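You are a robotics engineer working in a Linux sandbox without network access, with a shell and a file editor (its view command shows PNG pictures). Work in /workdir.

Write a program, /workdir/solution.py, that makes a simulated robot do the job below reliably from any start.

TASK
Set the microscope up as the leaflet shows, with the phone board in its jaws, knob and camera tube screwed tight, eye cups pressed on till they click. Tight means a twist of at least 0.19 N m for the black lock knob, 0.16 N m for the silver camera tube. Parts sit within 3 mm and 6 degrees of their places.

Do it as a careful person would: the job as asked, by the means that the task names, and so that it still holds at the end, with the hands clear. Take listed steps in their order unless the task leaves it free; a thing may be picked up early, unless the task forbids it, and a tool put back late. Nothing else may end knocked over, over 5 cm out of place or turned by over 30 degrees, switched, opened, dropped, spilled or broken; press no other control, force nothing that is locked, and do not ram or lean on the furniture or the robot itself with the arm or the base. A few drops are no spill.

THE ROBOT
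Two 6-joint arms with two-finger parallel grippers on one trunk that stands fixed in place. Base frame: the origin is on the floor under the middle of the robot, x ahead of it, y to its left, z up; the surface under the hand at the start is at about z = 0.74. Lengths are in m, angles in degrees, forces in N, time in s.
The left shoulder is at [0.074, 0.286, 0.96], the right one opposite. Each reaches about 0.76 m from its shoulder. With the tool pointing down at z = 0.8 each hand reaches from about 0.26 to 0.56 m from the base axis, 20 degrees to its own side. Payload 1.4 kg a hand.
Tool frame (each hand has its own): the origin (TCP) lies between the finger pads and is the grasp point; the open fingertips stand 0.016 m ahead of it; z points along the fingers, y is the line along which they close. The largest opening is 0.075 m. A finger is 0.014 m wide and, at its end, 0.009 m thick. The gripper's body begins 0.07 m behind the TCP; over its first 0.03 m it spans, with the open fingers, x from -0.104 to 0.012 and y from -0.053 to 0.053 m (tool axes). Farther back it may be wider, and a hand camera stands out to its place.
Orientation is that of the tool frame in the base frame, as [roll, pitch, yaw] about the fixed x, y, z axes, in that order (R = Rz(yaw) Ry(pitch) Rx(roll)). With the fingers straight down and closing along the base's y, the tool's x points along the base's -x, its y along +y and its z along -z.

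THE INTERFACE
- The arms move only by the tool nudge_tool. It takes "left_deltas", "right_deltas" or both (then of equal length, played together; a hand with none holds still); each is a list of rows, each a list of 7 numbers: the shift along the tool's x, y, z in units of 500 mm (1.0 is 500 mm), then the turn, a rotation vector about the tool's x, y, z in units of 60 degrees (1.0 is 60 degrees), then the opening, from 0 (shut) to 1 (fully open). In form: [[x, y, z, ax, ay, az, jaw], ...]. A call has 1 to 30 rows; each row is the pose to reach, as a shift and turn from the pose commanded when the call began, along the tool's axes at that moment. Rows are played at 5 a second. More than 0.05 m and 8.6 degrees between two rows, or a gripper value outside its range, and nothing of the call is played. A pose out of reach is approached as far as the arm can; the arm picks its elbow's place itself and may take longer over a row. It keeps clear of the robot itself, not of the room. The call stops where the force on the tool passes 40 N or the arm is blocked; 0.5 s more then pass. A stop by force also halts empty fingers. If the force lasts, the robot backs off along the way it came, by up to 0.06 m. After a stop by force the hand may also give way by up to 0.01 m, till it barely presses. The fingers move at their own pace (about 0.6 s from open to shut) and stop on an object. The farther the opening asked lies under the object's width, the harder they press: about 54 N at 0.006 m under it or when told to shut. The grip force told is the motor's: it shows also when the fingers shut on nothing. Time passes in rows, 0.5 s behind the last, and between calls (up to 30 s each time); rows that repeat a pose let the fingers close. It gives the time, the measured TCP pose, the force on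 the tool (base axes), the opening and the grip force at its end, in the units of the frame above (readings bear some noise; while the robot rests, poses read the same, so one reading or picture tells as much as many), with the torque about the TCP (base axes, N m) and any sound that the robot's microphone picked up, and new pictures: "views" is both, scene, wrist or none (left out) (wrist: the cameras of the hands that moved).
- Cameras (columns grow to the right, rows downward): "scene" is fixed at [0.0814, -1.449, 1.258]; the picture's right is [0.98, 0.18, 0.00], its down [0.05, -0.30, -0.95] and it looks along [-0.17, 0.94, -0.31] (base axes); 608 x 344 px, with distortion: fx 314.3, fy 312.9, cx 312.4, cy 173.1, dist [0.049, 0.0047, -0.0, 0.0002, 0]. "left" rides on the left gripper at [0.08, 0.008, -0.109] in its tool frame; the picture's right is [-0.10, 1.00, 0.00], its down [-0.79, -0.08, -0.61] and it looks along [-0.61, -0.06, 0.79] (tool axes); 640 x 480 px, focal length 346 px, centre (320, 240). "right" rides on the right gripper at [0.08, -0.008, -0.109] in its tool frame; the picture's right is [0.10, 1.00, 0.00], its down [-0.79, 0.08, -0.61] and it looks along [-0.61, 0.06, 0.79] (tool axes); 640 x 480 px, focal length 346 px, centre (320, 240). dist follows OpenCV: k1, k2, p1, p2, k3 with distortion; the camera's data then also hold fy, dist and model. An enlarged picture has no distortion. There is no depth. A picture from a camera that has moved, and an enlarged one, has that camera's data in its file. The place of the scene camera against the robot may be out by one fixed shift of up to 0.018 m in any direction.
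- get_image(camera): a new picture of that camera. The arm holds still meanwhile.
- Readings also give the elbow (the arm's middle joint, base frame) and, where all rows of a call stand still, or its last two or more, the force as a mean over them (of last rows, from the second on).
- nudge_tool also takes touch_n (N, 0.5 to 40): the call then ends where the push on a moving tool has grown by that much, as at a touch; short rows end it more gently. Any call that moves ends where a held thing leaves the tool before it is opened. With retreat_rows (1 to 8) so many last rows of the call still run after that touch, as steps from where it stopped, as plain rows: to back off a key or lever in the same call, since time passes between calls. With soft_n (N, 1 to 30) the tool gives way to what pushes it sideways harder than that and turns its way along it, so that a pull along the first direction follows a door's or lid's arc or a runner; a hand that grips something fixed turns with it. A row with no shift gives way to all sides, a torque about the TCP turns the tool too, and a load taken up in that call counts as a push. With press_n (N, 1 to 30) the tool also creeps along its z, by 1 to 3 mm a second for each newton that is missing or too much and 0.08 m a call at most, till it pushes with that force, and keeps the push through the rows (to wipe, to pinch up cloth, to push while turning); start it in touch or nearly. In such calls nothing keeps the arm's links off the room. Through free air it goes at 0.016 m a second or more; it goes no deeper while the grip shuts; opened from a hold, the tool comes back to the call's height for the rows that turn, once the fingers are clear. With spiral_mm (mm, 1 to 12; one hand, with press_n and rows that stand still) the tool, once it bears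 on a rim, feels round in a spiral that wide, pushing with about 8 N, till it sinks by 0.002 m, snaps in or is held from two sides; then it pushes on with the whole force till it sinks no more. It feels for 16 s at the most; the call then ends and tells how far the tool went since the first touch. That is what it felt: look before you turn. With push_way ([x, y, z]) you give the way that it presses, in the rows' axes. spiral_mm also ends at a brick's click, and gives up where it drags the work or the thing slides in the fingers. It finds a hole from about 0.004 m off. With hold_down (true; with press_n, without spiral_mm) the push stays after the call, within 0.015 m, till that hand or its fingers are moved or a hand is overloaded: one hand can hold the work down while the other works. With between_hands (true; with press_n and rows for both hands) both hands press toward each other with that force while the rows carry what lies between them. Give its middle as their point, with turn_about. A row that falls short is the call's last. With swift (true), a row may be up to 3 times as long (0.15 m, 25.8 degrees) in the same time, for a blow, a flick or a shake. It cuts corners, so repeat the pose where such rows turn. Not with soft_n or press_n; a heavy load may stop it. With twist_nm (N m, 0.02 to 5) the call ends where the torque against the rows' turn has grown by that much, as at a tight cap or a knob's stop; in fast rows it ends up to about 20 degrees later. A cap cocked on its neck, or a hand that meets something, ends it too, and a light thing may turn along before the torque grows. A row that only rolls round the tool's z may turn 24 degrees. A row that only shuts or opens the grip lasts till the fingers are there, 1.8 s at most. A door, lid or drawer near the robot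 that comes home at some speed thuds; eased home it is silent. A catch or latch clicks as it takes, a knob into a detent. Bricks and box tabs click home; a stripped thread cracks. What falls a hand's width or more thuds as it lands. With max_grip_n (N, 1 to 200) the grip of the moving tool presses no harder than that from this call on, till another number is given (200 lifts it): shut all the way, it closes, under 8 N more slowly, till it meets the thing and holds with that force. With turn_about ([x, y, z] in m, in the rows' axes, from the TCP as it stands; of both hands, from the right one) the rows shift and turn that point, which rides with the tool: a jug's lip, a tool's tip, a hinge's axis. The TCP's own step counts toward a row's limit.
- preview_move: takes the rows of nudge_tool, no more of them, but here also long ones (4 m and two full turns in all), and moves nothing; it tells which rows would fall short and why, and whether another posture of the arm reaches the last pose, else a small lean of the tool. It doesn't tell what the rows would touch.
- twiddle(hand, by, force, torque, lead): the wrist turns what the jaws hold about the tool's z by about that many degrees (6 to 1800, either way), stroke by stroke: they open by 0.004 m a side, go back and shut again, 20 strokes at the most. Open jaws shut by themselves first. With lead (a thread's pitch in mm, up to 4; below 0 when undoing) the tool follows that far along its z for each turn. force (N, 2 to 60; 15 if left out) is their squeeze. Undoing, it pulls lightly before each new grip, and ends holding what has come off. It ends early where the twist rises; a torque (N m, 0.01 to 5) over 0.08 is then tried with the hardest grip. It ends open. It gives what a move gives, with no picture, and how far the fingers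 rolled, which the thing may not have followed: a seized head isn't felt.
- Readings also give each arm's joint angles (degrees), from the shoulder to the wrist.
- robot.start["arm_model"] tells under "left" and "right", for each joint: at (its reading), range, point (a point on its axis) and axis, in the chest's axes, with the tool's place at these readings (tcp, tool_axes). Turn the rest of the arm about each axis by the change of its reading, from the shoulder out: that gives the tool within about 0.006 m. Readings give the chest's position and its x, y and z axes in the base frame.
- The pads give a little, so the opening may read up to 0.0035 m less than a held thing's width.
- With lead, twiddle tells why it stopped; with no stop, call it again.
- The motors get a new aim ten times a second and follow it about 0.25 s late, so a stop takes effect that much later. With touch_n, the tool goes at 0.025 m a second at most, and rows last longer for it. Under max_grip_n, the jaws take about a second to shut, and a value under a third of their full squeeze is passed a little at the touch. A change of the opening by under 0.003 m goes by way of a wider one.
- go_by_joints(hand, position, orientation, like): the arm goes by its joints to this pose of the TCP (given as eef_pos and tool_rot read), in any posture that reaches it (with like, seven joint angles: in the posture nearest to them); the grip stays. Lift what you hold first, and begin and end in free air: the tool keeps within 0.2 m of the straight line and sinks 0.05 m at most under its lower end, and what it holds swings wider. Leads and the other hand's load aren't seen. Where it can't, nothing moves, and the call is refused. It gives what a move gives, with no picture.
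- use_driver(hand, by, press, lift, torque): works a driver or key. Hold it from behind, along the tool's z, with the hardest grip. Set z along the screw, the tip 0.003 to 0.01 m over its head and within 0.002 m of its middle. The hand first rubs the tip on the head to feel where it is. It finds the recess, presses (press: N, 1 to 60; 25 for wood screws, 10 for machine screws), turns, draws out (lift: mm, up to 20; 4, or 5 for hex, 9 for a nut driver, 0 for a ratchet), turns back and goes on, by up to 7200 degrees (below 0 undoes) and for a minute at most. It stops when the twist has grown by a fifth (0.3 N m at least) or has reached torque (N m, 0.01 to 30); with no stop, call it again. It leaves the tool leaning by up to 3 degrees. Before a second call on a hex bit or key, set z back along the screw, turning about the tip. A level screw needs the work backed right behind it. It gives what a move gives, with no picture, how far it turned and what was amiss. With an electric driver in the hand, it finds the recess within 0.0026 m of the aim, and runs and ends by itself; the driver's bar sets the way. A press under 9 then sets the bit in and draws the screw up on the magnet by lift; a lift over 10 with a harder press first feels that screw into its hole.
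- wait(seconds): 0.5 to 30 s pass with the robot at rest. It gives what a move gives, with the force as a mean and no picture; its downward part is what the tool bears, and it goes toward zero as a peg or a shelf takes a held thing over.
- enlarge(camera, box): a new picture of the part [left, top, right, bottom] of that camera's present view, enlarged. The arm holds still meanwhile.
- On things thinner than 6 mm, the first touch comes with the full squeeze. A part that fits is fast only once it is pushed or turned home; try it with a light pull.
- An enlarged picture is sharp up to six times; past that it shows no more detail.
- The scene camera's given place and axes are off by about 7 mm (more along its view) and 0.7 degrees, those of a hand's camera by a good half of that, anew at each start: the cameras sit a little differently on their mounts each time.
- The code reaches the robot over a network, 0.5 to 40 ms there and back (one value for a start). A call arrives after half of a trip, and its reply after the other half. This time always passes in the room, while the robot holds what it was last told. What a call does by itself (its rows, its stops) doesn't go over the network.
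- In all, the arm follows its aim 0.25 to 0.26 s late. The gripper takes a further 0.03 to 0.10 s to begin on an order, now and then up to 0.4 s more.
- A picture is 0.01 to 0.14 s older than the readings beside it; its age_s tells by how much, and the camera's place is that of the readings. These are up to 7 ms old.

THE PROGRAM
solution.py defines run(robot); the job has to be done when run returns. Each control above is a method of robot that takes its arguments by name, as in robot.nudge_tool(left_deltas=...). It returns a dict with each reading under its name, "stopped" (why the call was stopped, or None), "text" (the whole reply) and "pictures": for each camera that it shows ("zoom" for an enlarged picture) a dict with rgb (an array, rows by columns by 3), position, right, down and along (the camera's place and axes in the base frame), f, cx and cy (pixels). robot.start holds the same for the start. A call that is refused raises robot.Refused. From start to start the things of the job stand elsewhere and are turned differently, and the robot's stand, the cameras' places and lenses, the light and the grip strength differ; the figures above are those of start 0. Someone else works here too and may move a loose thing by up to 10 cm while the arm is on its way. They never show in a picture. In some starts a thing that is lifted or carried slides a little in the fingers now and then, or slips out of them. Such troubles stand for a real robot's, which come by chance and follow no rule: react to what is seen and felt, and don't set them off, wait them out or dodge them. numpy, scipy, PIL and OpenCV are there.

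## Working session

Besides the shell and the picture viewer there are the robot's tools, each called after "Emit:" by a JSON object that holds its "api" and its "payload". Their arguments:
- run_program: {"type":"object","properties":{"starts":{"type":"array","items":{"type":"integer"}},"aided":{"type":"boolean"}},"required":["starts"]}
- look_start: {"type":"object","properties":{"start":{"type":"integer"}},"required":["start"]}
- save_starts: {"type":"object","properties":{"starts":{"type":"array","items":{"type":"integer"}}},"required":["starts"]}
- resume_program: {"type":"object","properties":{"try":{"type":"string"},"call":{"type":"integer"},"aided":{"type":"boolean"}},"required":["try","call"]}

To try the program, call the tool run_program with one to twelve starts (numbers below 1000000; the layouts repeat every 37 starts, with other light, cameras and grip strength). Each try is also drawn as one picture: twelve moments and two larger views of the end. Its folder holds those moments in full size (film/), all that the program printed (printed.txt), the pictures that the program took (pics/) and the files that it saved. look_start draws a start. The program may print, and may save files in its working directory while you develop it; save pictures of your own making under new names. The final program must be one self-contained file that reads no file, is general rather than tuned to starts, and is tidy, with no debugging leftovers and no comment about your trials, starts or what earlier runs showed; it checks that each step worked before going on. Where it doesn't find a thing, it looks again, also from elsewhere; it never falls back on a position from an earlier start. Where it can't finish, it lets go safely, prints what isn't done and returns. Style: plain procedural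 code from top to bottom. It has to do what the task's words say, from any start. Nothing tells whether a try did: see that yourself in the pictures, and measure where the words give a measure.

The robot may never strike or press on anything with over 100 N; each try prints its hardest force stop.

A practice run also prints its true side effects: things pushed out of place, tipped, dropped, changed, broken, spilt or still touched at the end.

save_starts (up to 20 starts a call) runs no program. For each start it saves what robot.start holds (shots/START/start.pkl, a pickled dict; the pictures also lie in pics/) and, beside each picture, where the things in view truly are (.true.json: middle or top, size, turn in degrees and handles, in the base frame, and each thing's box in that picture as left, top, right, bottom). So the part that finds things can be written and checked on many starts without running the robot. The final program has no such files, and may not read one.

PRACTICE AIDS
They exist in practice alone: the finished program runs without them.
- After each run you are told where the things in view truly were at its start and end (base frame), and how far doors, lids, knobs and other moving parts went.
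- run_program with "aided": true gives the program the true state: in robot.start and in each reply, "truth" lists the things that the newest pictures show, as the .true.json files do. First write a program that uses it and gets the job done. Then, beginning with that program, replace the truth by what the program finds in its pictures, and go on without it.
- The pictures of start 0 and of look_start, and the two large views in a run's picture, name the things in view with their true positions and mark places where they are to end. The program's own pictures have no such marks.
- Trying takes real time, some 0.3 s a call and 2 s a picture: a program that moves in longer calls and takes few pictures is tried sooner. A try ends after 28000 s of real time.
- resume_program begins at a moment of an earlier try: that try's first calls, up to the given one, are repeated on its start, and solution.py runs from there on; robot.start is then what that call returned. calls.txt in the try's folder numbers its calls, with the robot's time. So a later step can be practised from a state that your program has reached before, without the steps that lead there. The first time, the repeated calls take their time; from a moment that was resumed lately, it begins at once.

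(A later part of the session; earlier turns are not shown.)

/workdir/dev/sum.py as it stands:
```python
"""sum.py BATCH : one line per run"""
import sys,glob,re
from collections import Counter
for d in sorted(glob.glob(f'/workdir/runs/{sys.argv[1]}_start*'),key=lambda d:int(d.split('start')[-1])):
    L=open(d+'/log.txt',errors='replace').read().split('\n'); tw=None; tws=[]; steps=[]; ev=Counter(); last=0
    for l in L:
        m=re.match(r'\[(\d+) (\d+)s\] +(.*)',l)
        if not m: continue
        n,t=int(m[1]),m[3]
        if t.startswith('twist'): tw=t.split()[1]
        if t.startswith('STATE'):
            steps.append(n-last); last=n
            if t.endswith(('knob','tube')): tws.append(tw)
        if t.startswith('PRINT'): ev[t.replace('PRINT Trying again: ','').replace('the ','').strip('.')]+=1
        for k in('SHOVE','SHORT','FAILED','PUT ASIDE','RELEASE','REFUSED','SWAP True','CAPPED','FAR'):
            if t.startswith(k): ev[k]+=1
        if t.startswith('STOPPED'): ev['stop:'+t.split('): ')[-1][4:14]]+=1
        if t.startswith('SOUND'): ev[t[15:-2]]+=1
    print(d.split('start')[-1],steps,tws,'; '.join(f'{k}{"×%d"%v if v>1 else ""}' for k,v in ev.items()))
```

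Emit:
{"api": "run_program", "payload": {"starts": [39,40,45,49,50,51,52,32,33,34,35,36]}}

```text
start 39: the program ran to its end; ended at 1606 s after 634 calls; force stops 0; side effects: none; picture: runs/047_start39/film.png
truly, at the start (base frame, m): microscope base middle [0.329, -0.06, 0.773], turned -89.0 degrees; white stage plate middle [0.253, -0.302, 0.745], turned -82.0 degrees; brown board jaw middle [0.275, 0.428, 0.753], turned -88.0 degrees; spot lamp middle [0.517, 0.141, 0.749], turned 64.0 degrees; brown board jaw middle [0.5, -0.012, 0.753], turned 176.0 degrees; spot lamp middle [0.613, 0.25, 0.749], turned -90.0 degrees; green phone board middle [0.278, -0.457, 0.754], turned -95.0 degrees; square column middle [0.554, 0.327, 0.817], turned -69.0 degrees; black spacer sleeve middle [0.628, -0.408, 0.764], turned 68.0 degrees; blue focus arm middle [0.437, -0.448, 0.765], turned -91.0 degrees; binocular body middle [0.401, -0.315, 0.802], turned 53.0 degrees; eyepiece middle [0.59, 0.019, 0.766], turned 22.0 degrees; eyepiece middle [0.574, -0.096, 0.766], turned 102.0 degrees; red eyepiece camera middle [0.524, 0.048, 0.768], turned -7.0 degrees; black lock knob middle [0.539, -0.233, 0.749], turned 39.0 degrees; rubber eye cup middle [0.495, 0.425, 0.747], turned -98.0 degrees
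truly, at the end (base frame, m): microscope base middle [0.329, -0.06, 0.773], turned -89.0 degrees; white stage plate middle [0.295, -0.061, 0.765], turned 91.0 degrees; brown board jaw middle [0.296, -0.1, 0.774], turned -90.0 degrees; spot lamp middle [0.349, -0.132, 0.801], turned -89.0 degrees; black spacer sleeve middle [0.4, -0.059, 0.83], turned 91.0 degrees; blue focus arm middle [0.339, -0.06, 0.878], turned -89.0 degrees; binocular body middle [0.293, -0.06, 0.89], turned -90.0 degrees; eyepiece middle [0.251, -0.03, 0.949], turned -84.0 degrees; eyepiece middle [0.251, -0.09, 0.948], turned -129.0 degrees; red eyepiece camera middle [0.313, -0.06, 0.959], turned -32.0 degrees; black lock knob middle [0.399, -0.059, 0.914], turned -114.0 degrees; rubber eye cup middle [0.238, -0.09, 0.973], turned 82.0 degrees; rubber eye cup middle [0.238, -0.03, 0.973], turned 129.0 degrees; board stand middle [0.278, -0.457, 0.746], turned -95.0 degrees; return label middle [0.421, 0.585, 0.815], turned -90.0 degrees; label feeder middle [0.466, 0.585, 0.777], turned -90.0 degrees

start 40: the program ran to its end; ended at 1959 s after 737 calls; force stops 0; side effects: none; picture: runs/047_start40/film.png
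truly, at the start (base frame, m): microscope base middle [0.403, -0.05, 0.773], turned -90.0 degrees; white stage plate middle [0.338, -0.223, 0.745], turned -8.0 degrees; brown board jaw middle [0.42, 0.073, 0.753], turned -84.0 degrees; spot lamp middle [0.351, 0.477, 0.749], turned 63.0 degrees; brown board jaw middle [0.552, 0.072, 0.75], turned -175.0 degrees; spot lamp middle [0.287, 0.268, 0.749], turned -122.0 degrees; green phone board middle [0.287, -0.312, 0.754], turned -94.0 degrees; square column middle [0.563, 0.428, 0.817], turned 155.0 degrees; black spacer sleeve middle [0.559, -0.206, 0.764], turned -141.0 degrees; blue focus arm middle [0.483, -0.363, 0.765], turned 45.0 degrees; binocular body middle [0.582, -0.102, 0.802], turned 5.0 degrees; eyepiece middle [0.291, 0.354, 0.766], turned 41.0 degrees; eyepiece middle [0.443, 0.367, 0.766], turned 89.0 degrees; red eyepiece camera middle [0.658, 0.313, 0.768], turned -2.0 degrees; black lock knob middle [0.477, -0.216, 0.749], turned 133.0 degrees; rubber eye cup middle [0.597, 0.22, 0.747], turned 149.0 degrees
truly, at the end (base frame, m): microscope base middle [0.404, -0.05, 0.773], turned -90.0 degrees; white stage plate middle [0.37, -0.05, 0.765], turned 90.0 degrees; brown board jaw middle [0.37, -0.089, 0.774], turned -90.0 degrees; spot lamp middle [0.423, -0.122, 0.801], turned -90.0 degrees; brown board jaw middle [0.37, -0.011, 0.774], turned 90.0 degrees; spot lamp middle [0.423, 0.022, 0.801], turned -90.0 degrees; green phone board middle [0.371, -0.05, 0.781], turned -90.0 degrees; black spacer sleeve middle [0.475, -0.05, 0.83], turned -90.0 degrees; blue focus arm middle [0.414, -0.05, 0.878], turned -90.0 degrees; binocular body middle [0.368, -0.05, 0.89], turned -91.0 degrees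; eyepiece middle [0.326, -0.019, 0.949], turned -125.0 degrees; eyepiece middle [0.325, -0.079, 0.949], turned -1.0 degrees; red eyepiece camera middle [0.388, -0.05, 0.959], turned -68.0 degrees; black lock knob middle [0.474, -0.05, 0.914], turned -170.0 degrees; rubber eye cup middle [0.314, -0.019, 0.973], turned 75.0 degrees; rubber eye cup middle [0.313, -0.079, 0.973], turned 162.0 degrees

start 45: the program ran to its end; ended at 1753 s after 655 calls; force stops 0; side effects: none; picture: runs/047_start45/film.png
truly, at the start (base frame, m): microscope base middle [0.352, -0.013, 0.773], turned -93.0 degrees; white stage plate middle [0.25, -0.196, 0.745], turned -89.0 degrees; brown board jaw middle [0.302, 0.402, 0.753], turned -112.0 degrees; spot lamp middle [0.223, 0.304, 0.749], turned -90.0 degrees; brown board jaw middle [0.37, 0.468, 0.753], turned 130.0 degrees; spot lamp middle [0.269, 0.133, 0.749], turned 115.0 degrees; green phone board middle [0.254, -0.359, 0.754], turned -106.0 degrees; square column middle [0.509, 0.034, 0.817], turned 93.0 degrees; black spacer sleeve middle [0.597, -0.013, 0.764], turned 175.0 degrees; blue focus arm middle [0.427, -0.401, 0.765], turned -86.0 degrees; binocular body middle [0.377, -0.231, 0.802], turned 7.0 degrees; eyepiece middle [0.579, 0.364, 0.766], turned 141.0 degrees; eyepiece middle [0.496, 0.156, 0.766], turned -32.0 degrees; red eyepiece camera middle [0.401, 0.136, 0.768], turned 7.0 degrees; black lock knob middle [0.467, -0.249, 0.749], turned -99.0 degrees; rubber eye cup middle [0.465, 0.43, 0.747], turned 149.0 degrees
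truly, at the end (base frame, m): microscope base middle [0.352, -0.013, 0.773], turned -93.0 degrees; white stage plate middle [0.319, -0.011, 0.765], turned 86.0 degrees; brown board jaw middle [0.317, -0.05, 0.774], turned -94.0 degrees; spot lamp middle [0.367, -0.086, 0.801], turned -93.0 degrees; brown board jaw middle [0.322, 0.028, 0.774], turned 87.0 degrees; spot lamp middle [0.376, 0.058, 0.801], turned -93.0 degrees; green phone board middle [0.32, -0.011, 0.781], turned -94.0 degrees; black spacer sleeve middle [0.424, -0.017, 0.83], turned 87.0 degrees; blue focus arm middle [0.363, -0.014, 0.878], turned -93.0 degrees; binocular body middle [0.317, -0.01, 0.89], turned -95.0 degrees; eyepiece middle [0.277, 0.023, 0.949], turned -6.0 degrees; eyepiece middle [0.272, -0.037, 0.949], turned -164.0 degrees; red eyepiece camera middle [0.337, -0.012, 0.959], turned 58.0 degrees; black lock knob middle [0.422, -0.017, 0.914], turned 113.0 degrees; rubber eye cup middle [0.26, -0.036, 0.973], turned -5.0 degrees; rubber eye cup middle [0.265, 0.024, 0.973], turned 82.0 degrees

start 49: the program ran to its end; ended at 2253 s after 893 calls; force stops 0; side effects: none; picture: runs/047_start49/film.png
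truly, at the start (base frame, m): microscope base middle [0.521, -0.024, 0.773], turned 11.0 degrees; white stage plate middle [0.303, -0.203, 0.745], turned -98.0 degrees; brown board jaw middle [0.409, 0.391, 0.759], turned 102.0 degrees; spot lamp middle [0.579, 0.289, 0.749], turned 36.0 degrees; brown board jaw middle [0.585, 0.188, 0.753], turned 33.0 degrees; spot lamp middle [0.611, 0.417, 0.749], turned 0.0 degrees; green phone board middle [0.31, -0.396, 0.754], turned -64.0 degrees; square column middle [0.674, 0.3, 0.817], turned 122.0 degrees; black spacer sleeve middle [0.546, -0.26, 0.764], turned -29.0 degrees; blue focus arm middle [0.483, -0.45, 0.765], turned -82.0 degrees; binocular body middle [0.427, -0.247, 0.802], turned -47.0 degrees; eyepiece middle [0.32, 0.428, 0.766], turned -35.0 degrees; eyepiece middle [0.334, -0.033, 0.766], turned 149.0 degrees; red eyepiece camera middle [0.414, 0.229, 0.773], turned -88.0 degrees; black lock knob middle [0.636, -0.298, 0.749], turned 104.0 degrees; rubber eye cup middle [0.413, 0.394, 0.747], turned -65.0 degrees
truly, at the end (base frame, m): microscope base middle [0.521, -0.024, 0.773], turned 11.0 degrees; white stage plate middle [0.528, -0.057, 0.765], turned -169.0 degrees; brown board jaw middle [0.489, -0.064, 0.774], turned -169.0 degrees; spot lamp middle [0.589, 0.009, 0.801], turned 11.0 degrees; brown board jaw middle [0.567, -0.05, 0.774], turned 11.0 degrees; spot lamp middle [0.447, -0.018, 0.801], turned 11.0 degrees; green phone board middle [0.529, -0.057, 0.781], turned 11.0 degrees; black spacer sleeve middle [0.508, 0.046, 0.83], turned -170.0 degrees; blue focus arm middle [0.519, -0.013, 0.878], turned 11.0 degrees; binocular body middle [0.528, -0.059, 0.89], turned 10.0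 degrees; eyepiece middle [0.505, -0.107, 0.949], turned 80.0 degrees; eyepiece middle [0.565, -0.096, 0.949], turned 46.0 degrees; red eyepiece camera middle [0.524, -0.04, 0.959], turned -144.0 degrees; black lock knob middle [0.508, 0.045, 0.914], turned 128.0 degrees; rubber eye cup middle [0.507, -0.119, 0.973], turned -134.0 degrees; board stand middle [0.31, -0.396, 0.746], turned -64.0 degrees
FAILED survey the cup was not found
FAILED cup Trouble('no way was found to bring the cup to its place')

start 50: the program ran to its end; ended at 1732 s after 673 calls; force stops 0; side effects: none; picture: runs/047_start50/film.png
truly, at the start (base frame, m): microscope base middle [0.277, -0.158, 0.773], turned -94.0 degrees; white stage plate middle [0.248, -0.347, 0.745], turned -76.0 degrees; brown board jaw middle [0.309, 0.251, 0.755], turned 167.0 degrees; spot lamp middle [0.209, -0.028, 0.749], turned -85.0 degrees; brown board jaw middle [0.265, 0.331, 0.753], turned 67.0 degrees; spot lamp middle [0.486, 0.112, 0.749], turned 64.0 degrees; green phone board middle [0.283, -0.549, 0.754], turned -121.0 degrees; square column middle [0.459, -0.022, 0.817], turned -87.0 degrees; black spacer sleeve middle [0.499, -0.095, 0.764], turned -136.0 degrees; blue focus arm middle [0.477, -0.474, 0.765], turned -84.0 degrees; binocular body middle [0.479, -0.344, 0.802], turned 53.0 degrees; eyepiece middle [0.519, 0.272, 0.766], turned 122.0 degrees; eyepiece middle [0.433, -0.131, 0.766], turned -100.0 degrees; red eyepiece camera middle [0.222, 0.272, 0.768], turned -13.0 degrees; black lock knob middle [0.355, -0.309, 0.749], turned -69.0 degrees; rubber eye cup middle [0.351, 0.391, 0.747], turned -17.0 degrees
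truly, at the end (base frame, m): microscope base middle [0.277, -0.158, 0.773], turned -94.0 degrees; white stage plate middle [0.243, -0.156, 0.765], turned 86.0 degrees; spot lamp middle [0.29, -0.231, 0.801], turned -94.0 degrees; brown board jaw middle [0.246, -0.117, 0.774], turned 85.0 degrees; spot lamp middle [0.301, -0.088, 0.801], turned -94.0 degrees; green phone board middle [0.243, -0.155, 0.781], turned -95.0 degrees; blue focus arm middle [0.287, -0.159, 0.878], turned -94.0 degrees; binocular body middle [0.241, -0.155, 0.89], turned -95.0 degrees; eyepiece middle [0.201, -0.121, 0.949], turned 9.0 degrees; red eyepiece camera middle [0.261, -0.157, 0.959], turned 8.0 degrees; rubber eye cup middle [0.189, -0.12, 0.973], turned 113.0 degrees; rubber eye cup middle [0.184, -0.18, 0.973], turned 84.0 degrees; silver camera tube middle [0.261, -0.157, 0.936], turned 67.0 degrees; return label middle [0.371, 0.535, 0.815], turned -90.0 degrees; red mailer right inner wall middle [0.3, 0.673, 0.741], turned to 0.0 degrees (shut 90.0, open 0.0); label feeder middle [0.416, 0.535, 0.777], turned -90.0 degrees
truly, parts that move: red mailer right inner wall turns from 90 (shut) to 0 (open) degrees: 0 at the start, 0 to 0 on the way, 0 at the end

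start 51: the program ran to its end; ended at 2358 s after 893 calls; force stops 0; side effects: ms jaw1 on the floor; picture: runs/047_start51/film.png
truly, at the start (base frame, m): microscope base middle [0.415, -0.187, 0.773], turned -121.0 degrees; white stage plate middle [0.258, -0.428, 0.745], turned -82.0 degrees; spot lamp middle [0.534, 0.229, 0.749], turned 177.0 degrees; green phone board middle [0.265, -0.552, 0.754], turned -66.0 degrees; square column middle [0.455, 0.07, 0.822], turned -90.0 degrees; black spacer sleeve middle [0.565, -0.376, 0.764], turned 5.0 degrees; blue focus arm middle [0.508, -0.566, 0.765], turned 44.0 degrees; binocular body middle [0.381, -0.402, 0.802], turned -2.0 degrees; eyepiece middle [0.429, 0.209, 0.766], turned 109.0 degrees; eyepiece middle [0.608, 0.053, 0.766], turned 37.0 degrees; red eyepiece camera middle [0.37, 0.07, 0.773], turned -90.0 degrees; black lock knob middle [0.386, -0.511, 0.749], turned -98.0 degrees; rubber eye cup middle [0.361, 0.225, 0.747], turned -170.0 degrees; rubber eye cup middle [0.453, 0.267, 0.747], turned 165.0 degrees; silver camera tube middle [0.285, 0.275, 0.757], turned -73.0 degrees; return label middle [0.421, 0.485, 0.815], turned -90.0 degrees
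truly, at the end (base frame, m): microscope base middle [0.415, -0.187, 0.773], turned -121.0 degrees; white stage plate middle [0.387, -0.17, 0.765], turned 59.0 degrees; spot lamp middle [0.395, -0.259, 0.801], turned -121.0 degrees; green phone board middle [0.265, -0.552, 0.754], turned -66.0 degrees; black spacer sleeve middle [0.476, -0.224, 0.83], turned 59.0 degrees; blue focus arm middle [0.424, -0.193, 0.878], turned -121.0 degrees; binocular body middle [0.385, -0.168, 0.89], turned -122.0 degrees; eyepiece middle [0.365, -0.12, 0.949], turned 117.0 degrees; eyepiece middle [0.333, -0.17, 0.948], turned -80.0 degrees; red eyepiece camera middle [0.402, -0.179, 0.959], turned -133.0 degrees; rubber eye cup middle [0.355, -0.113, 0.973], turned 44.0 degrees; rubber eye cup middle [0.322, -0.164, 0.973], turned -33.0 degrees; silver camera tube middle [0.402, -0.179, 0.936], turned -105.0 degrees; board stand middle [0.265, -0.552, 0.746], turned -66.0 degrees; return label middle [0.421, 0.485, 0.815], turned -90.0 degrees; red mailer right front ear middle [0.265, 0.706, 0.741], turned to -0.0 degrees (shut 90.0, open 0.0)
truly, parts that move: red mailer right front ear turns from 90 (shut) to 0 (open) degrees: -0 at the start, -0 to -0 on the way, -0 at the end; red mailer right inner wall turns from 90 (shut) to 0 (open) degrees: 0 at the start, 0 to 0 on the way, 0 at the end
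FAILED jaw Trouble('the jaw was not found')

start 52: the program ran to its end; ended at 1734 s after 689 calls; force stops 0; side effects: none; picture: runs/047_start52/film.png
truly, at the start (base frame, m): microscope base middle [0.285, -0.097, 0.773], turned -92.0 degrees; white stage plate middle [0.27, -0.292, 0.745], turned -49.0 degrees; brown board jaw middle [0.221, 0.414, 0.753], turned -3.0 degrees; spot lamp middle [0.485, 0.193, 0.749], turned 44.0 degrees; brown board jaw middle [0.445, -0.074, 0.753], turned -144.0 degrees; spot lamp middle [0.503, 0.081, 0.749], turned -1.0 degrees; green phone board middle [0.291, -0.409, 0.754], turned -83.0 degrees; square column middle [0.18, 0.132, 0.817], turned -14.0 degrees; black spacer sleeve middle [0.532, -0.127, 0.764], turned -121.0 degrees; blue focus arm middle [0.423, -0.492, 0.765], turned -88.0 degrees; binocular body middle [0.411, -0.319, 0.802], turned -112.0 degrees; eyepiece middle [0.365, 0.323, 0.766], turned 0.0 degrees; eyepiece middle [0.46, -0.003, 0.766], turned -123.0 degrees; red eyepiece camera middle [0.246, 0.047, 0.768], turned -102.0 degrees; black lock knob middle [0.461, -0.185, 0.749], turned 111.0 degrees; rubber eye cup middle [0.356, 0.404, 0.747], turned -167.0 degrees
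truly, at the end (base frame, m): microscope base middle [0.285, -0.097, 0.773], turned -92.0 degrees; white stage plate middle [0.252, -0.096, 0.765], turned -92.0 degrees; brown board jaw middle [0.251, -0.135, 0.774], turned -92.0 degrees; spot lamp middle [0.302, -0.17, 0.801], turned -92.0 degrees; brown board jaw middle [0.253, -0.056, 0.774], turned 88.0 degrees; spot lamp middle [0.307, -0.026, 0.801], turned -92.0 degrees; black spacer sleeve middle [0.357, -0.1, 0.83], turned -92.0 degrees; blue focus arm middle [0.296, -0.098, 0.878], turned -92.0 degrees; binocular body middle [0.25, -0.095, 0.89], turned -93.0 degrees; eyepiece middle [0.209, -0.063, 0.949], turned -51.0 degrees; red eyepiece camera middle [0.27, -0.097, 0.959], turned -110.0 degrees; black lock knob middle [0.356, -0.1, 0.914], turned 150.0 degrees; rubber eye cup middle [0.193, -0.122, 0.973], turned 76.0 degrees; rubber eye cup middle [0.197, -0.062, 0.973], turned -5.0 degrees; return label middle [0.37, 0.585, 0.815], turned -90.0 degrees; label feeder middle [0.416, 0.585, 0.777], turned -90.0 degrees

start 32: the program ran to its end; ended at 2059 s after 795 calls; force stops 0; side effects: none; picture: runs/047_start32/film.png
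truly, at the start (base frame, m): microscope base middle [0.289, -0.112, 0.773], turned -85.0 degrees; white stage plate middle [0.21, -0.307, 0.745], turned 94.0 degrees; spot lamp middle [0.459, 0.158, 0.749], turned -106.0 degrees; brown board jaw middle [0.268, 0.326, 0.753], turned 1.0 degrees; spot lamp middle [0.361, 0.307, 0.749], turned 155.0 degrees; green phone board middle [0.198, -0.445, 0.754], turned -100.0 degrees; black spacer sleeve middle [0.446, -0.295, 0.764], turned -48.0 degrees; blue focus arm middle [0.479, -0.467, 0.765], turned 81.0 degrees; binocular body middle [0.325, -0.313, 0.802], turned 21.0 degrees; eyepiece middle [0.362, 0.388, 0.766], turned 104.0 degrees; eyepiece middle [0.22, 0.404, 0.766], turned -101.0 degrees; red eyepiece camera middle [0.446, 0.415, 0.768], turned 120.0 degrees; black lock knob middle [0.488, -0.189, 0.749], turned 97.0 degrees; rubber eye cup middle [0.524, 0.299, 0.747], turned -64.0 degrees; rubber eye cup middle [0.454, -0.036, 0.747], turned -167.0 degrees; silver camera tube middle [0.501, 0.228, 0.757], turned 163.0 degrees
truly, at the end (base frame, m): microscope base middle [0.289, -0.112, 0.773], turned -85.0 degrees; white stage plate middle [0.256, -0.115, 0.765], turned 95.0 degrees; brown board jaw middle [0.26, -0.154, 0.774], turned -85.0 degrees; spot lamp middle [0.303, -0.039, 0.801], turned -85.0 degrees; brown board jaw middle [0.253, -0.076, 0.774], turned 95.0 degrees; spot lamp middle [0.315, -0.182, 0.801], turned -85.0 degrees; green phone board middle [0.257, -0.115, 0.781], turned -85.0 degrees; black spacer sleeve middle [0.361, -0.106, 0.83], turned 95.0 degrees; blue focus arm middle [0.3, -0.111, 0.878], turned -85.0 degrees; binocular body middle [0.253, -0.114, 0.89],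 turned -87.0 degrees; eyepiece middle [0.212, -0.147, 0.949], turned -21.0 degrees; black lock knob middle [0.359, -0.106, 0.914], turned 140.0 degrees; rubber eye cup middle [0.197, -0.088, 0.973], turned 77.0 degrees; board stand middle [0.198, -0.444, 0.746], turned -99.0 degrees; label feeder middle [0.416, 0.585, 0.777], turned -90.0 degrees; red mailer right inner wall middle [0.3, 0.723, 0.741], turned to 0.0 degrees (shut 90.0, open 0.0)
truly, parts that move: red mailer right inner wall turns from 90 (shut) to 0 (open) degrees: 0 at the start, 0 to 0 on the way, 0 at the end

start 33: the program ran to its end; ended at 2142 s after 818 calls; force stops 0; side effects: none; picture: runs/047_start33/film.png
truly, at the start (base frame, m): microscope base middle [0.451, -0.147, 0.773], turned 168.0 degrees; white stage plate middle [0.246, -0.331, 0.745], turned -85.0 degrees; brown board jaw middle [0.384, 0.243, 0.753], turned 84.0 degrees; spot lamp middle [0.542, 0.031, 0.749], turned -79.0 degrees; brown board jaw middle [0.285, 0.371, 0.753], turned 149.0 degrees; spot lamp middle [0.563, 0.13, 0.749], turned -38.0 degrees; green phone board middle [0.298, -0.461, 0.754], turned -67.0 degrees; square column middle [0.269, -0.054, 0.817], turned -34.0 degrees; black spacer sleeve middle [0.596, -0.332, 0.764], turned 92.0 degrees; blue focus arm middle [0.524, -0.523, 0.765], turned -89.0 degrees; binocular body middle [0.43, -0.35, 0.802], turned -92.0 degrees; eyepiece middle [0.243, 0.29, 0.766], turned 1.0 degrees; eyepiece middle [0.353, 0.358, 0.766], turned -74.0 degrees; red eyepiece camera middle [0.355, 0.119, 0.773], turned -89.0 degrees; black lock knob middle [0.405, -0.443, 0.749], turned 133.0 degrees; rubber eye cup middle [0.314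, 0.292, 0.747], turned 88.0 degrees
truly, at the end (base frame, m): microscope base middle [0.451, -0.147, 0.773], turned 168.0 degrees; white stage plate middle [0.458, -0.115, 0.765], turned -12.0 degrees; brown board jaw middle [0.42, -0.106, 0.774], turned 168.0 degrees; spot lamp middle [0.377, -0.151, 0.801], turned 168.0 degrees; green phone board middle [0.458, -0.114, 0.781], turned 168.0 degrees; black spacer sleeve middle [0.436, -0.217, 0.83], turned -12.0 degrees; blue focus arm middle [0.449, -0.157, 0.878], turned 168.0 degrees; binocular body middle [0.46, -0.112, 0.89], turned 166.0 degrees; eyepiece middle [0.499, -0.078, 0.949], turned -70.0 degrees; eyepiece middle [0.441, -0.064, 0.949], turned 63.0 degrees; red eyepiece camera middle [0.455, -0.131, 0.959], turned -129.0 degrees; rubber eye cup middle [0.443, -0.052, 0.973], turned 128.0 degrees; rubber eye cup middle [0.501, -0.066, 0.973], turned -103.0 degrees; silver camera tube middle [0.455, -0.132, 0.936], turned 161.0 degrees; return label middle [0.421, 0.535, 0.815], turned -90.0 degrees; red mailer right inner wall middle [0.35, 0.673, 0.741], turned to 0.0 degrees (shut 90.0, open 0.0)
truly, parts that move: red mailer right inner wall turns from 90 (shut) to 0 (open) degrees: 0 at the start, 0 to 0 on the way, 0 at the end

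start 34: the program ran to its end; ended at 1719 s after 693 calls; force stops 0; side effects: none; picture: runs/047_start34/film.png
truly, at the start (base frame, m): microscope base middle [0.454, -0.2, 0.773], turned -90.0 degrees; white stage plate middle [0.396, -0.379, 0.745], turned 91.0 degrees; brown board jaw middle [0.626, 0.007, 0.753], turned 118.0 degrees; spot lamp middle [0.337, 0.028, 0.749], turned -131.0 degrees; brown board jaw middle [0.534, 0.268, 0.753], turned 173.0 degrees; spot lamp middle [0.634, -0.115, 0.749], turned 179.0 degrees; green phone board middle [0.356, -0.506, 0.754], turned -103.0 degrees; square column middle [0.683, 0.175, 0.817], turned -68.0 degrees; black spacer sleeve middle [0.633, -0.219, 0.764], turned 174.0 degrees; blue focus arm middle [0.51, -0.566, 0.765], turned -120.0 degrees; binocular body middle [0.531, -0.399, 0.802], turned -153.0 degrees; eyepiece middle [0.443, -0.055, 0.766], turned 147.0 degrees; eyepiece middle [0.347, 0.273, 0.766], turned 161.0 degrees; red eyepiece camera middle [0.458, 0.201, 0.768], turned 141.0 degrees; black lock knob middle [0.658, -0.353, 0.749], turned 130.0 degrees; rubber eye cup middle [0.484, 0.29, 0.747], turned 127.0 degrees
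truly, at the end (base frame, m): microscope base middle [0.454, -0.2, 0.773], turned -90.0 degrees; white stage plate middle [0.42, -0.2, 0.765], turned -90.0 degrees; brown board jaw middle [0.42, -0.238, 0.774], turned -90.0 degrees; spot lamp middle [0.473, -0.128, 0.801], turned -90.0 degrees; brown board jaw middle [0.42, -0.16, 0.774], turned 89.0 degrees; spot lamp middle [0.473, -0.272, 0.801], turned -90.0 degrees; black spacer sleeve middle [0.524, -0.2, 0.83], turned 90.0 degrees; blue focus arm middle [0.464, -0.2, 0.878], turned -90.0 degrees; binocular body middle [0.418, -0.201, 0.89], turned -89.0 degrees; eyepiece middle [0.376, -0.232, 0.949], turned -32.0 degrees; eyepiece middle [0.375, -0.172, 0.949], turned 22.0 degrees; red eyepiece camera middle [0.438, -0.2, 0.959], turned 80.0 degrees; black lock knob middle [0.524, -0.2, 0.914], turned 170.0 degrees; rubber eye cup middle [0.364, -0.232, 0.973], turned 25.0 degrees; rubber eye cup middle [0.363, -0.172, 0.973], turned -92.0 degrees; silver camera tube middle [0.439, -0.201, 0.936], turned -110.0 degrees

start 35: the program ran to its end; ended at 2116 s after 792 calls; force stops 0; side effects: none; picture: runs/047_start35/film.png
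truly, at the start (base frame, m): microscope base middle [0.292, -0.2, 0.773], turned -87.0 degrees; white stage plate middle [0.212, -0.389, 0.745], turned -71.0 degrees; brown board jaw middle [0.333, 0.286, 0.753], turned -133.0 degrees; spot lamp middle [0.498, 0.107, 0.749], turned 112.0 degrees; brown board jaw middle [0.443, 0.234, 0.754], turned -62.0 degrees; spot lamp middle [0.466, -0.272, 0.749], turned 179.0 degrees; green phone board middle [0.235, -0.51, 0.754], turned -101.0 degrees; square column middle [0.21, -0.064, 0.817], turned 163.0 degrees; black spacer sleeve middle [0.44, -0.376, 0.764], turned 162.0 degrees; blue focus arm middle [0.509, -0.548, 0.765], turned 111.0 degrees; binocular body middle [0.335, -0.435, 0.802], turned -89.0 degrees; eyepiece middle [0.444, 0.316, 0.766], turned -176.0 degrees; eyepiece middle [0.201, 0.215, 0.766], turned 176.0 degrees; red eyepiece camera middle [0.457, -0.097, 0.768], turned -80.0 degrees; black lock knob middle [0.319, -0.57, 0.749], turned 129.0 degrees; rubber eye cup middle [0.268, 0.23, 0.747], turned -43.0 degrees
truly, at the end (base frame, m): microscope base middle [0.292, -0.2, 0.773], turned -87.0 degrees; white stage plate middle [0.259, -0.202, 0.765], turned -87.0 degrees; brown board jaw middle [0.261, -0.24, 0.774], turned -87.0 degrees; spot lamp middle [0.315, -0.271, 0.801], turned -87.0 degrees; brown board jaw middle [0.257, -0.162, 0.774], turned 93.0 degrees; spot lamp middle [0.307, -0.127, 0.801], turned -87.0 degrees; green phone board middle [0.259, -0.201, 0.781], turned -87.0 degrees; black spacer sleeve middle [0.363, -0.197, 0.83], turned -87.0 degrees; blue focus arm middle [0.302, -0.2, 0.878], turned -87.0 degrees; binocular body middle [0.257, -0.202, 0.89], turned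 -88.0 degrees; eyepiece middle [0.215, -0.233, 0.948], turned 179.0 degrees; red eyepiece camera middle [0.276, -0.201, 0.959], turned -62.0 degrees; black lock knob middle [0.362, -0.197, 0.914], turned 17.0 degrees; rubber eye cup middle [0.201, -0.173, 0.973], turned 13.0 degrees; rubber eye cup middle [0.202, -0.233, 0.973], turned -17.0 degrees; silver camera tube middle [0.277, -0.201, 0.936], turned 151.0 degrees

start 36: the program ran to its end; ended at 2868 s after 1019 calls; force stops 0; side effects: none; picture: runs/047_start36/film.png
truly, at the start (base frame, m): microscope base middle [0.438, -0.072, 0.773], turned 99.0 degrees; white stage plate middle [0.424, -0.258, 0.745], turned -99.0 degrees; brown board jaw middle [0.405, 0.371, 0.753], turned 99.0 degrees; spot lamp middle [0.48, 0.434, 0.749], turned 100.0 degrees; brown board jaw middle [0.313, 0.3, 0.753], turned -153.0 degrees; spot lamp middle [0.619, -0.012, 0.749], turned 75.0 degrees; green phone board middle [0.488, -0.475, 0.754], turned -70.0 degrees; square column middle [0.626, 0.176, 0.817], turned 111.0 degrees; black spacer sleeve middle [0.656, -0.305, 0.764], turned -120.0 degrees; blue focus arm middle [0.637, -0.483, 0.765], turned 83.0 degrees; binocular body middle [0.538, -0.282, 0.802], turned -101.0 degrees; eyepiece middle [0.446, 0.244, 0.771], turned -90.0 degrees; eyepiece middle [0.619, 0.106, 0.766], turned -2.0 degrees; red eyepiece camera middle [0.634, 0.428, 0.768], turned 66.0 degrees; black lock knob middle [0.503, -0.388, 0.749], turned 125.0 degrees; rubber eye cup middle [0.386, 0.327, 0.747], turned -103.0 degrees
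truly, at the end (base frame, m): microscope base middle [0.438, -0.072, 0.773], turned 99.0 degrees; white stage plate middle [0.471, -0.067, 0.765], turned -81.0 degrees; brown board jaw middle [0.465, -0.028, 0.774], turned 99.0 degrees; spot lamp middle [0.43, -0.146, 0.801], turned 99.0 degrees; brown board jaw middle [0.477, -0.105, 0.774], turned -81.0 degrees; spot lamp middle [0.408, -0.004, 0.801], turned 99.0 degrees; green phone board middle [0.471, -0.066, 0.781], turned 99.0 degrees; black spacer sleeve middle [0.368, -0.082, 0.83], turned -81.0 degrees; blue focus arm middle [0.428, -0.073, 0.878], turned 99.0 degrees; binocular body middle [0.473, -0.067, 0.89], turned 98.0 degrees; eyepiece middle [0.511, -0.031, 0.949], turned -102.0 degrees; eyepiece middle [0.52, -0.09, 0.949], turned -9.0 degrees; red eyepiece camera middle [0.453, -0.069, 0.959], turned 9.0 degrees; black lock knob middle [0.369, -0.083, 0.914], turned -50.0 degrees; rubber eye cup middle [0.375, 0.349, 0.747], turned -113.0 degrees; rubber eye cup middle [0.468, 0.353, 0.747], turned -103.0 degrees
truly, parts that move: red mailer right inner wall turns from 90 (shut) to 0 (open) degrees: 0 at the start, 0 to 0 on the way, 0 at the end
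FAILED cup Trouble('no way was found to bring the cup to its place')
```

```bash
cd /workdir; ls; wc -l src/*.py; python dev/sum.py 047 2>&1 | tail -80
```

```text
dev
pics
runs
shots
solution.py
src
start0
tmp
   164 src/10_math.py
   120 src/20_mesh.py
   118 src/30_parts.py
   105 src/35_kinds.py
   218 src/40_fit.py
   252 src/50_world.py
   419 src/60_search.py
   521 src/70_plan.py
   249 src/80_move.py
   653 src/85_work.py
    97 src/90_run.py
  2916 total
32 [78, 51, 130, 51, 111, 19, 24, 18, 100, 17, 75, 19, 42, 57] ['0.54', '0.62'] SHOVE; PUT ASIDE×3; body is not where it was; jaw is not where it was; fingers did not close on board as they should; arm found no free way; stop:torque gre×2; snap×2
33 [78, 17, 197, 32, 98, 32, 15, 30, 100, 30, 97, 16, 37, 35] ['0.45', '0.42'] jaw is not where it was×2; lamp is not where it was; PUT ASIDE; stop:torque gre×2; snap×2
34 [91, 43, 61, 16, 95, 47, 15, 21, 90, 15, 92, 18, 46, 39] ['0.58', '0.42'] PUT ASIDE; stop:torque gre; snap×2
35 [106, 56, 104, 20, 84, 18, 17, 17, 105, 15, 72, 15, 43, 117] ['0.52', '0.50'] SHOVE×2; SHORT; FAR; stop:held thing; plate left fingers; stop:torque gre×2; snap×2
36 [89, 18, 62, 21, 281, 16, 18, 17, 107, 33, 101, 19, 53, 182] ['0.45', '0.42'] fingers did not close on lamp as they should; lamp is not where it was×2; tray is not where it was; RELEASE; PUT ASIDE×3; eyepiece is not where it was; knob is not where it was; stop:torque gre×2; SHOVE×16; no way was found to bring cup to its place×3; FAILED
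39 [83, 20, 38, 35, 102, 17, 18, 16, 104, 31, 71, 20, 38, 37] ['0.52', '0.47'] PUT ASIDE; stop:torque gre×2; snap×2
40 [77, 20, 65, 15, 87, 33, 22, 18, 98, 147, 68, 18, 31, 34] ['0.75', '0.49'] PUT ASIDE; fingers did not close on body as they should×9; stop:torque gre; FAR×2; snap×2
45 [77, 19, 54, 18, 159, 17, 19, 16, 109, 17, 61, 15, 34, 36] ['0.57', '0.49'] SHOVE×4; stop:torque gre; snap×2
49 [147, 16, 125, 19, 143, 17, 32, 18, 111, 65, 87, 18, 54, 39] ['0.53', '0.48'] FAILED×2; jaw did not go in; lamp is not where it was×2; stop:torque gre×2; stop:held thing; body left fingers; FAR×2; snap; SHOVE×4; no way was found to bring cup to its place×3
50 [80, 18, 55, 20, 83, 17, 19, 28, 104, 30, 78, 18, 50, 70] ['0.54', '0.62'] fingers did not get round arm; stop:torque gre×2; snap×2
51 [82, 19, 345, 109, 31, 16, 17, 105, 16, 59, 16, 39, 35] ['0.53', '0.56'] SHOVE; thud; fingers did not close on jaw as they should; jaw was not found×2; FAILED; PUT ASIDE×2; stop:torque gre×2; snap×2
52 [88, 54, 43, 32, 84, 54, 19, 16, 101, 16, 70, 19, 38, 52] ['0.58', '0.48'] SHORT×5; fingers did not get round column×4; stop:torque gre×2; snap×2
```

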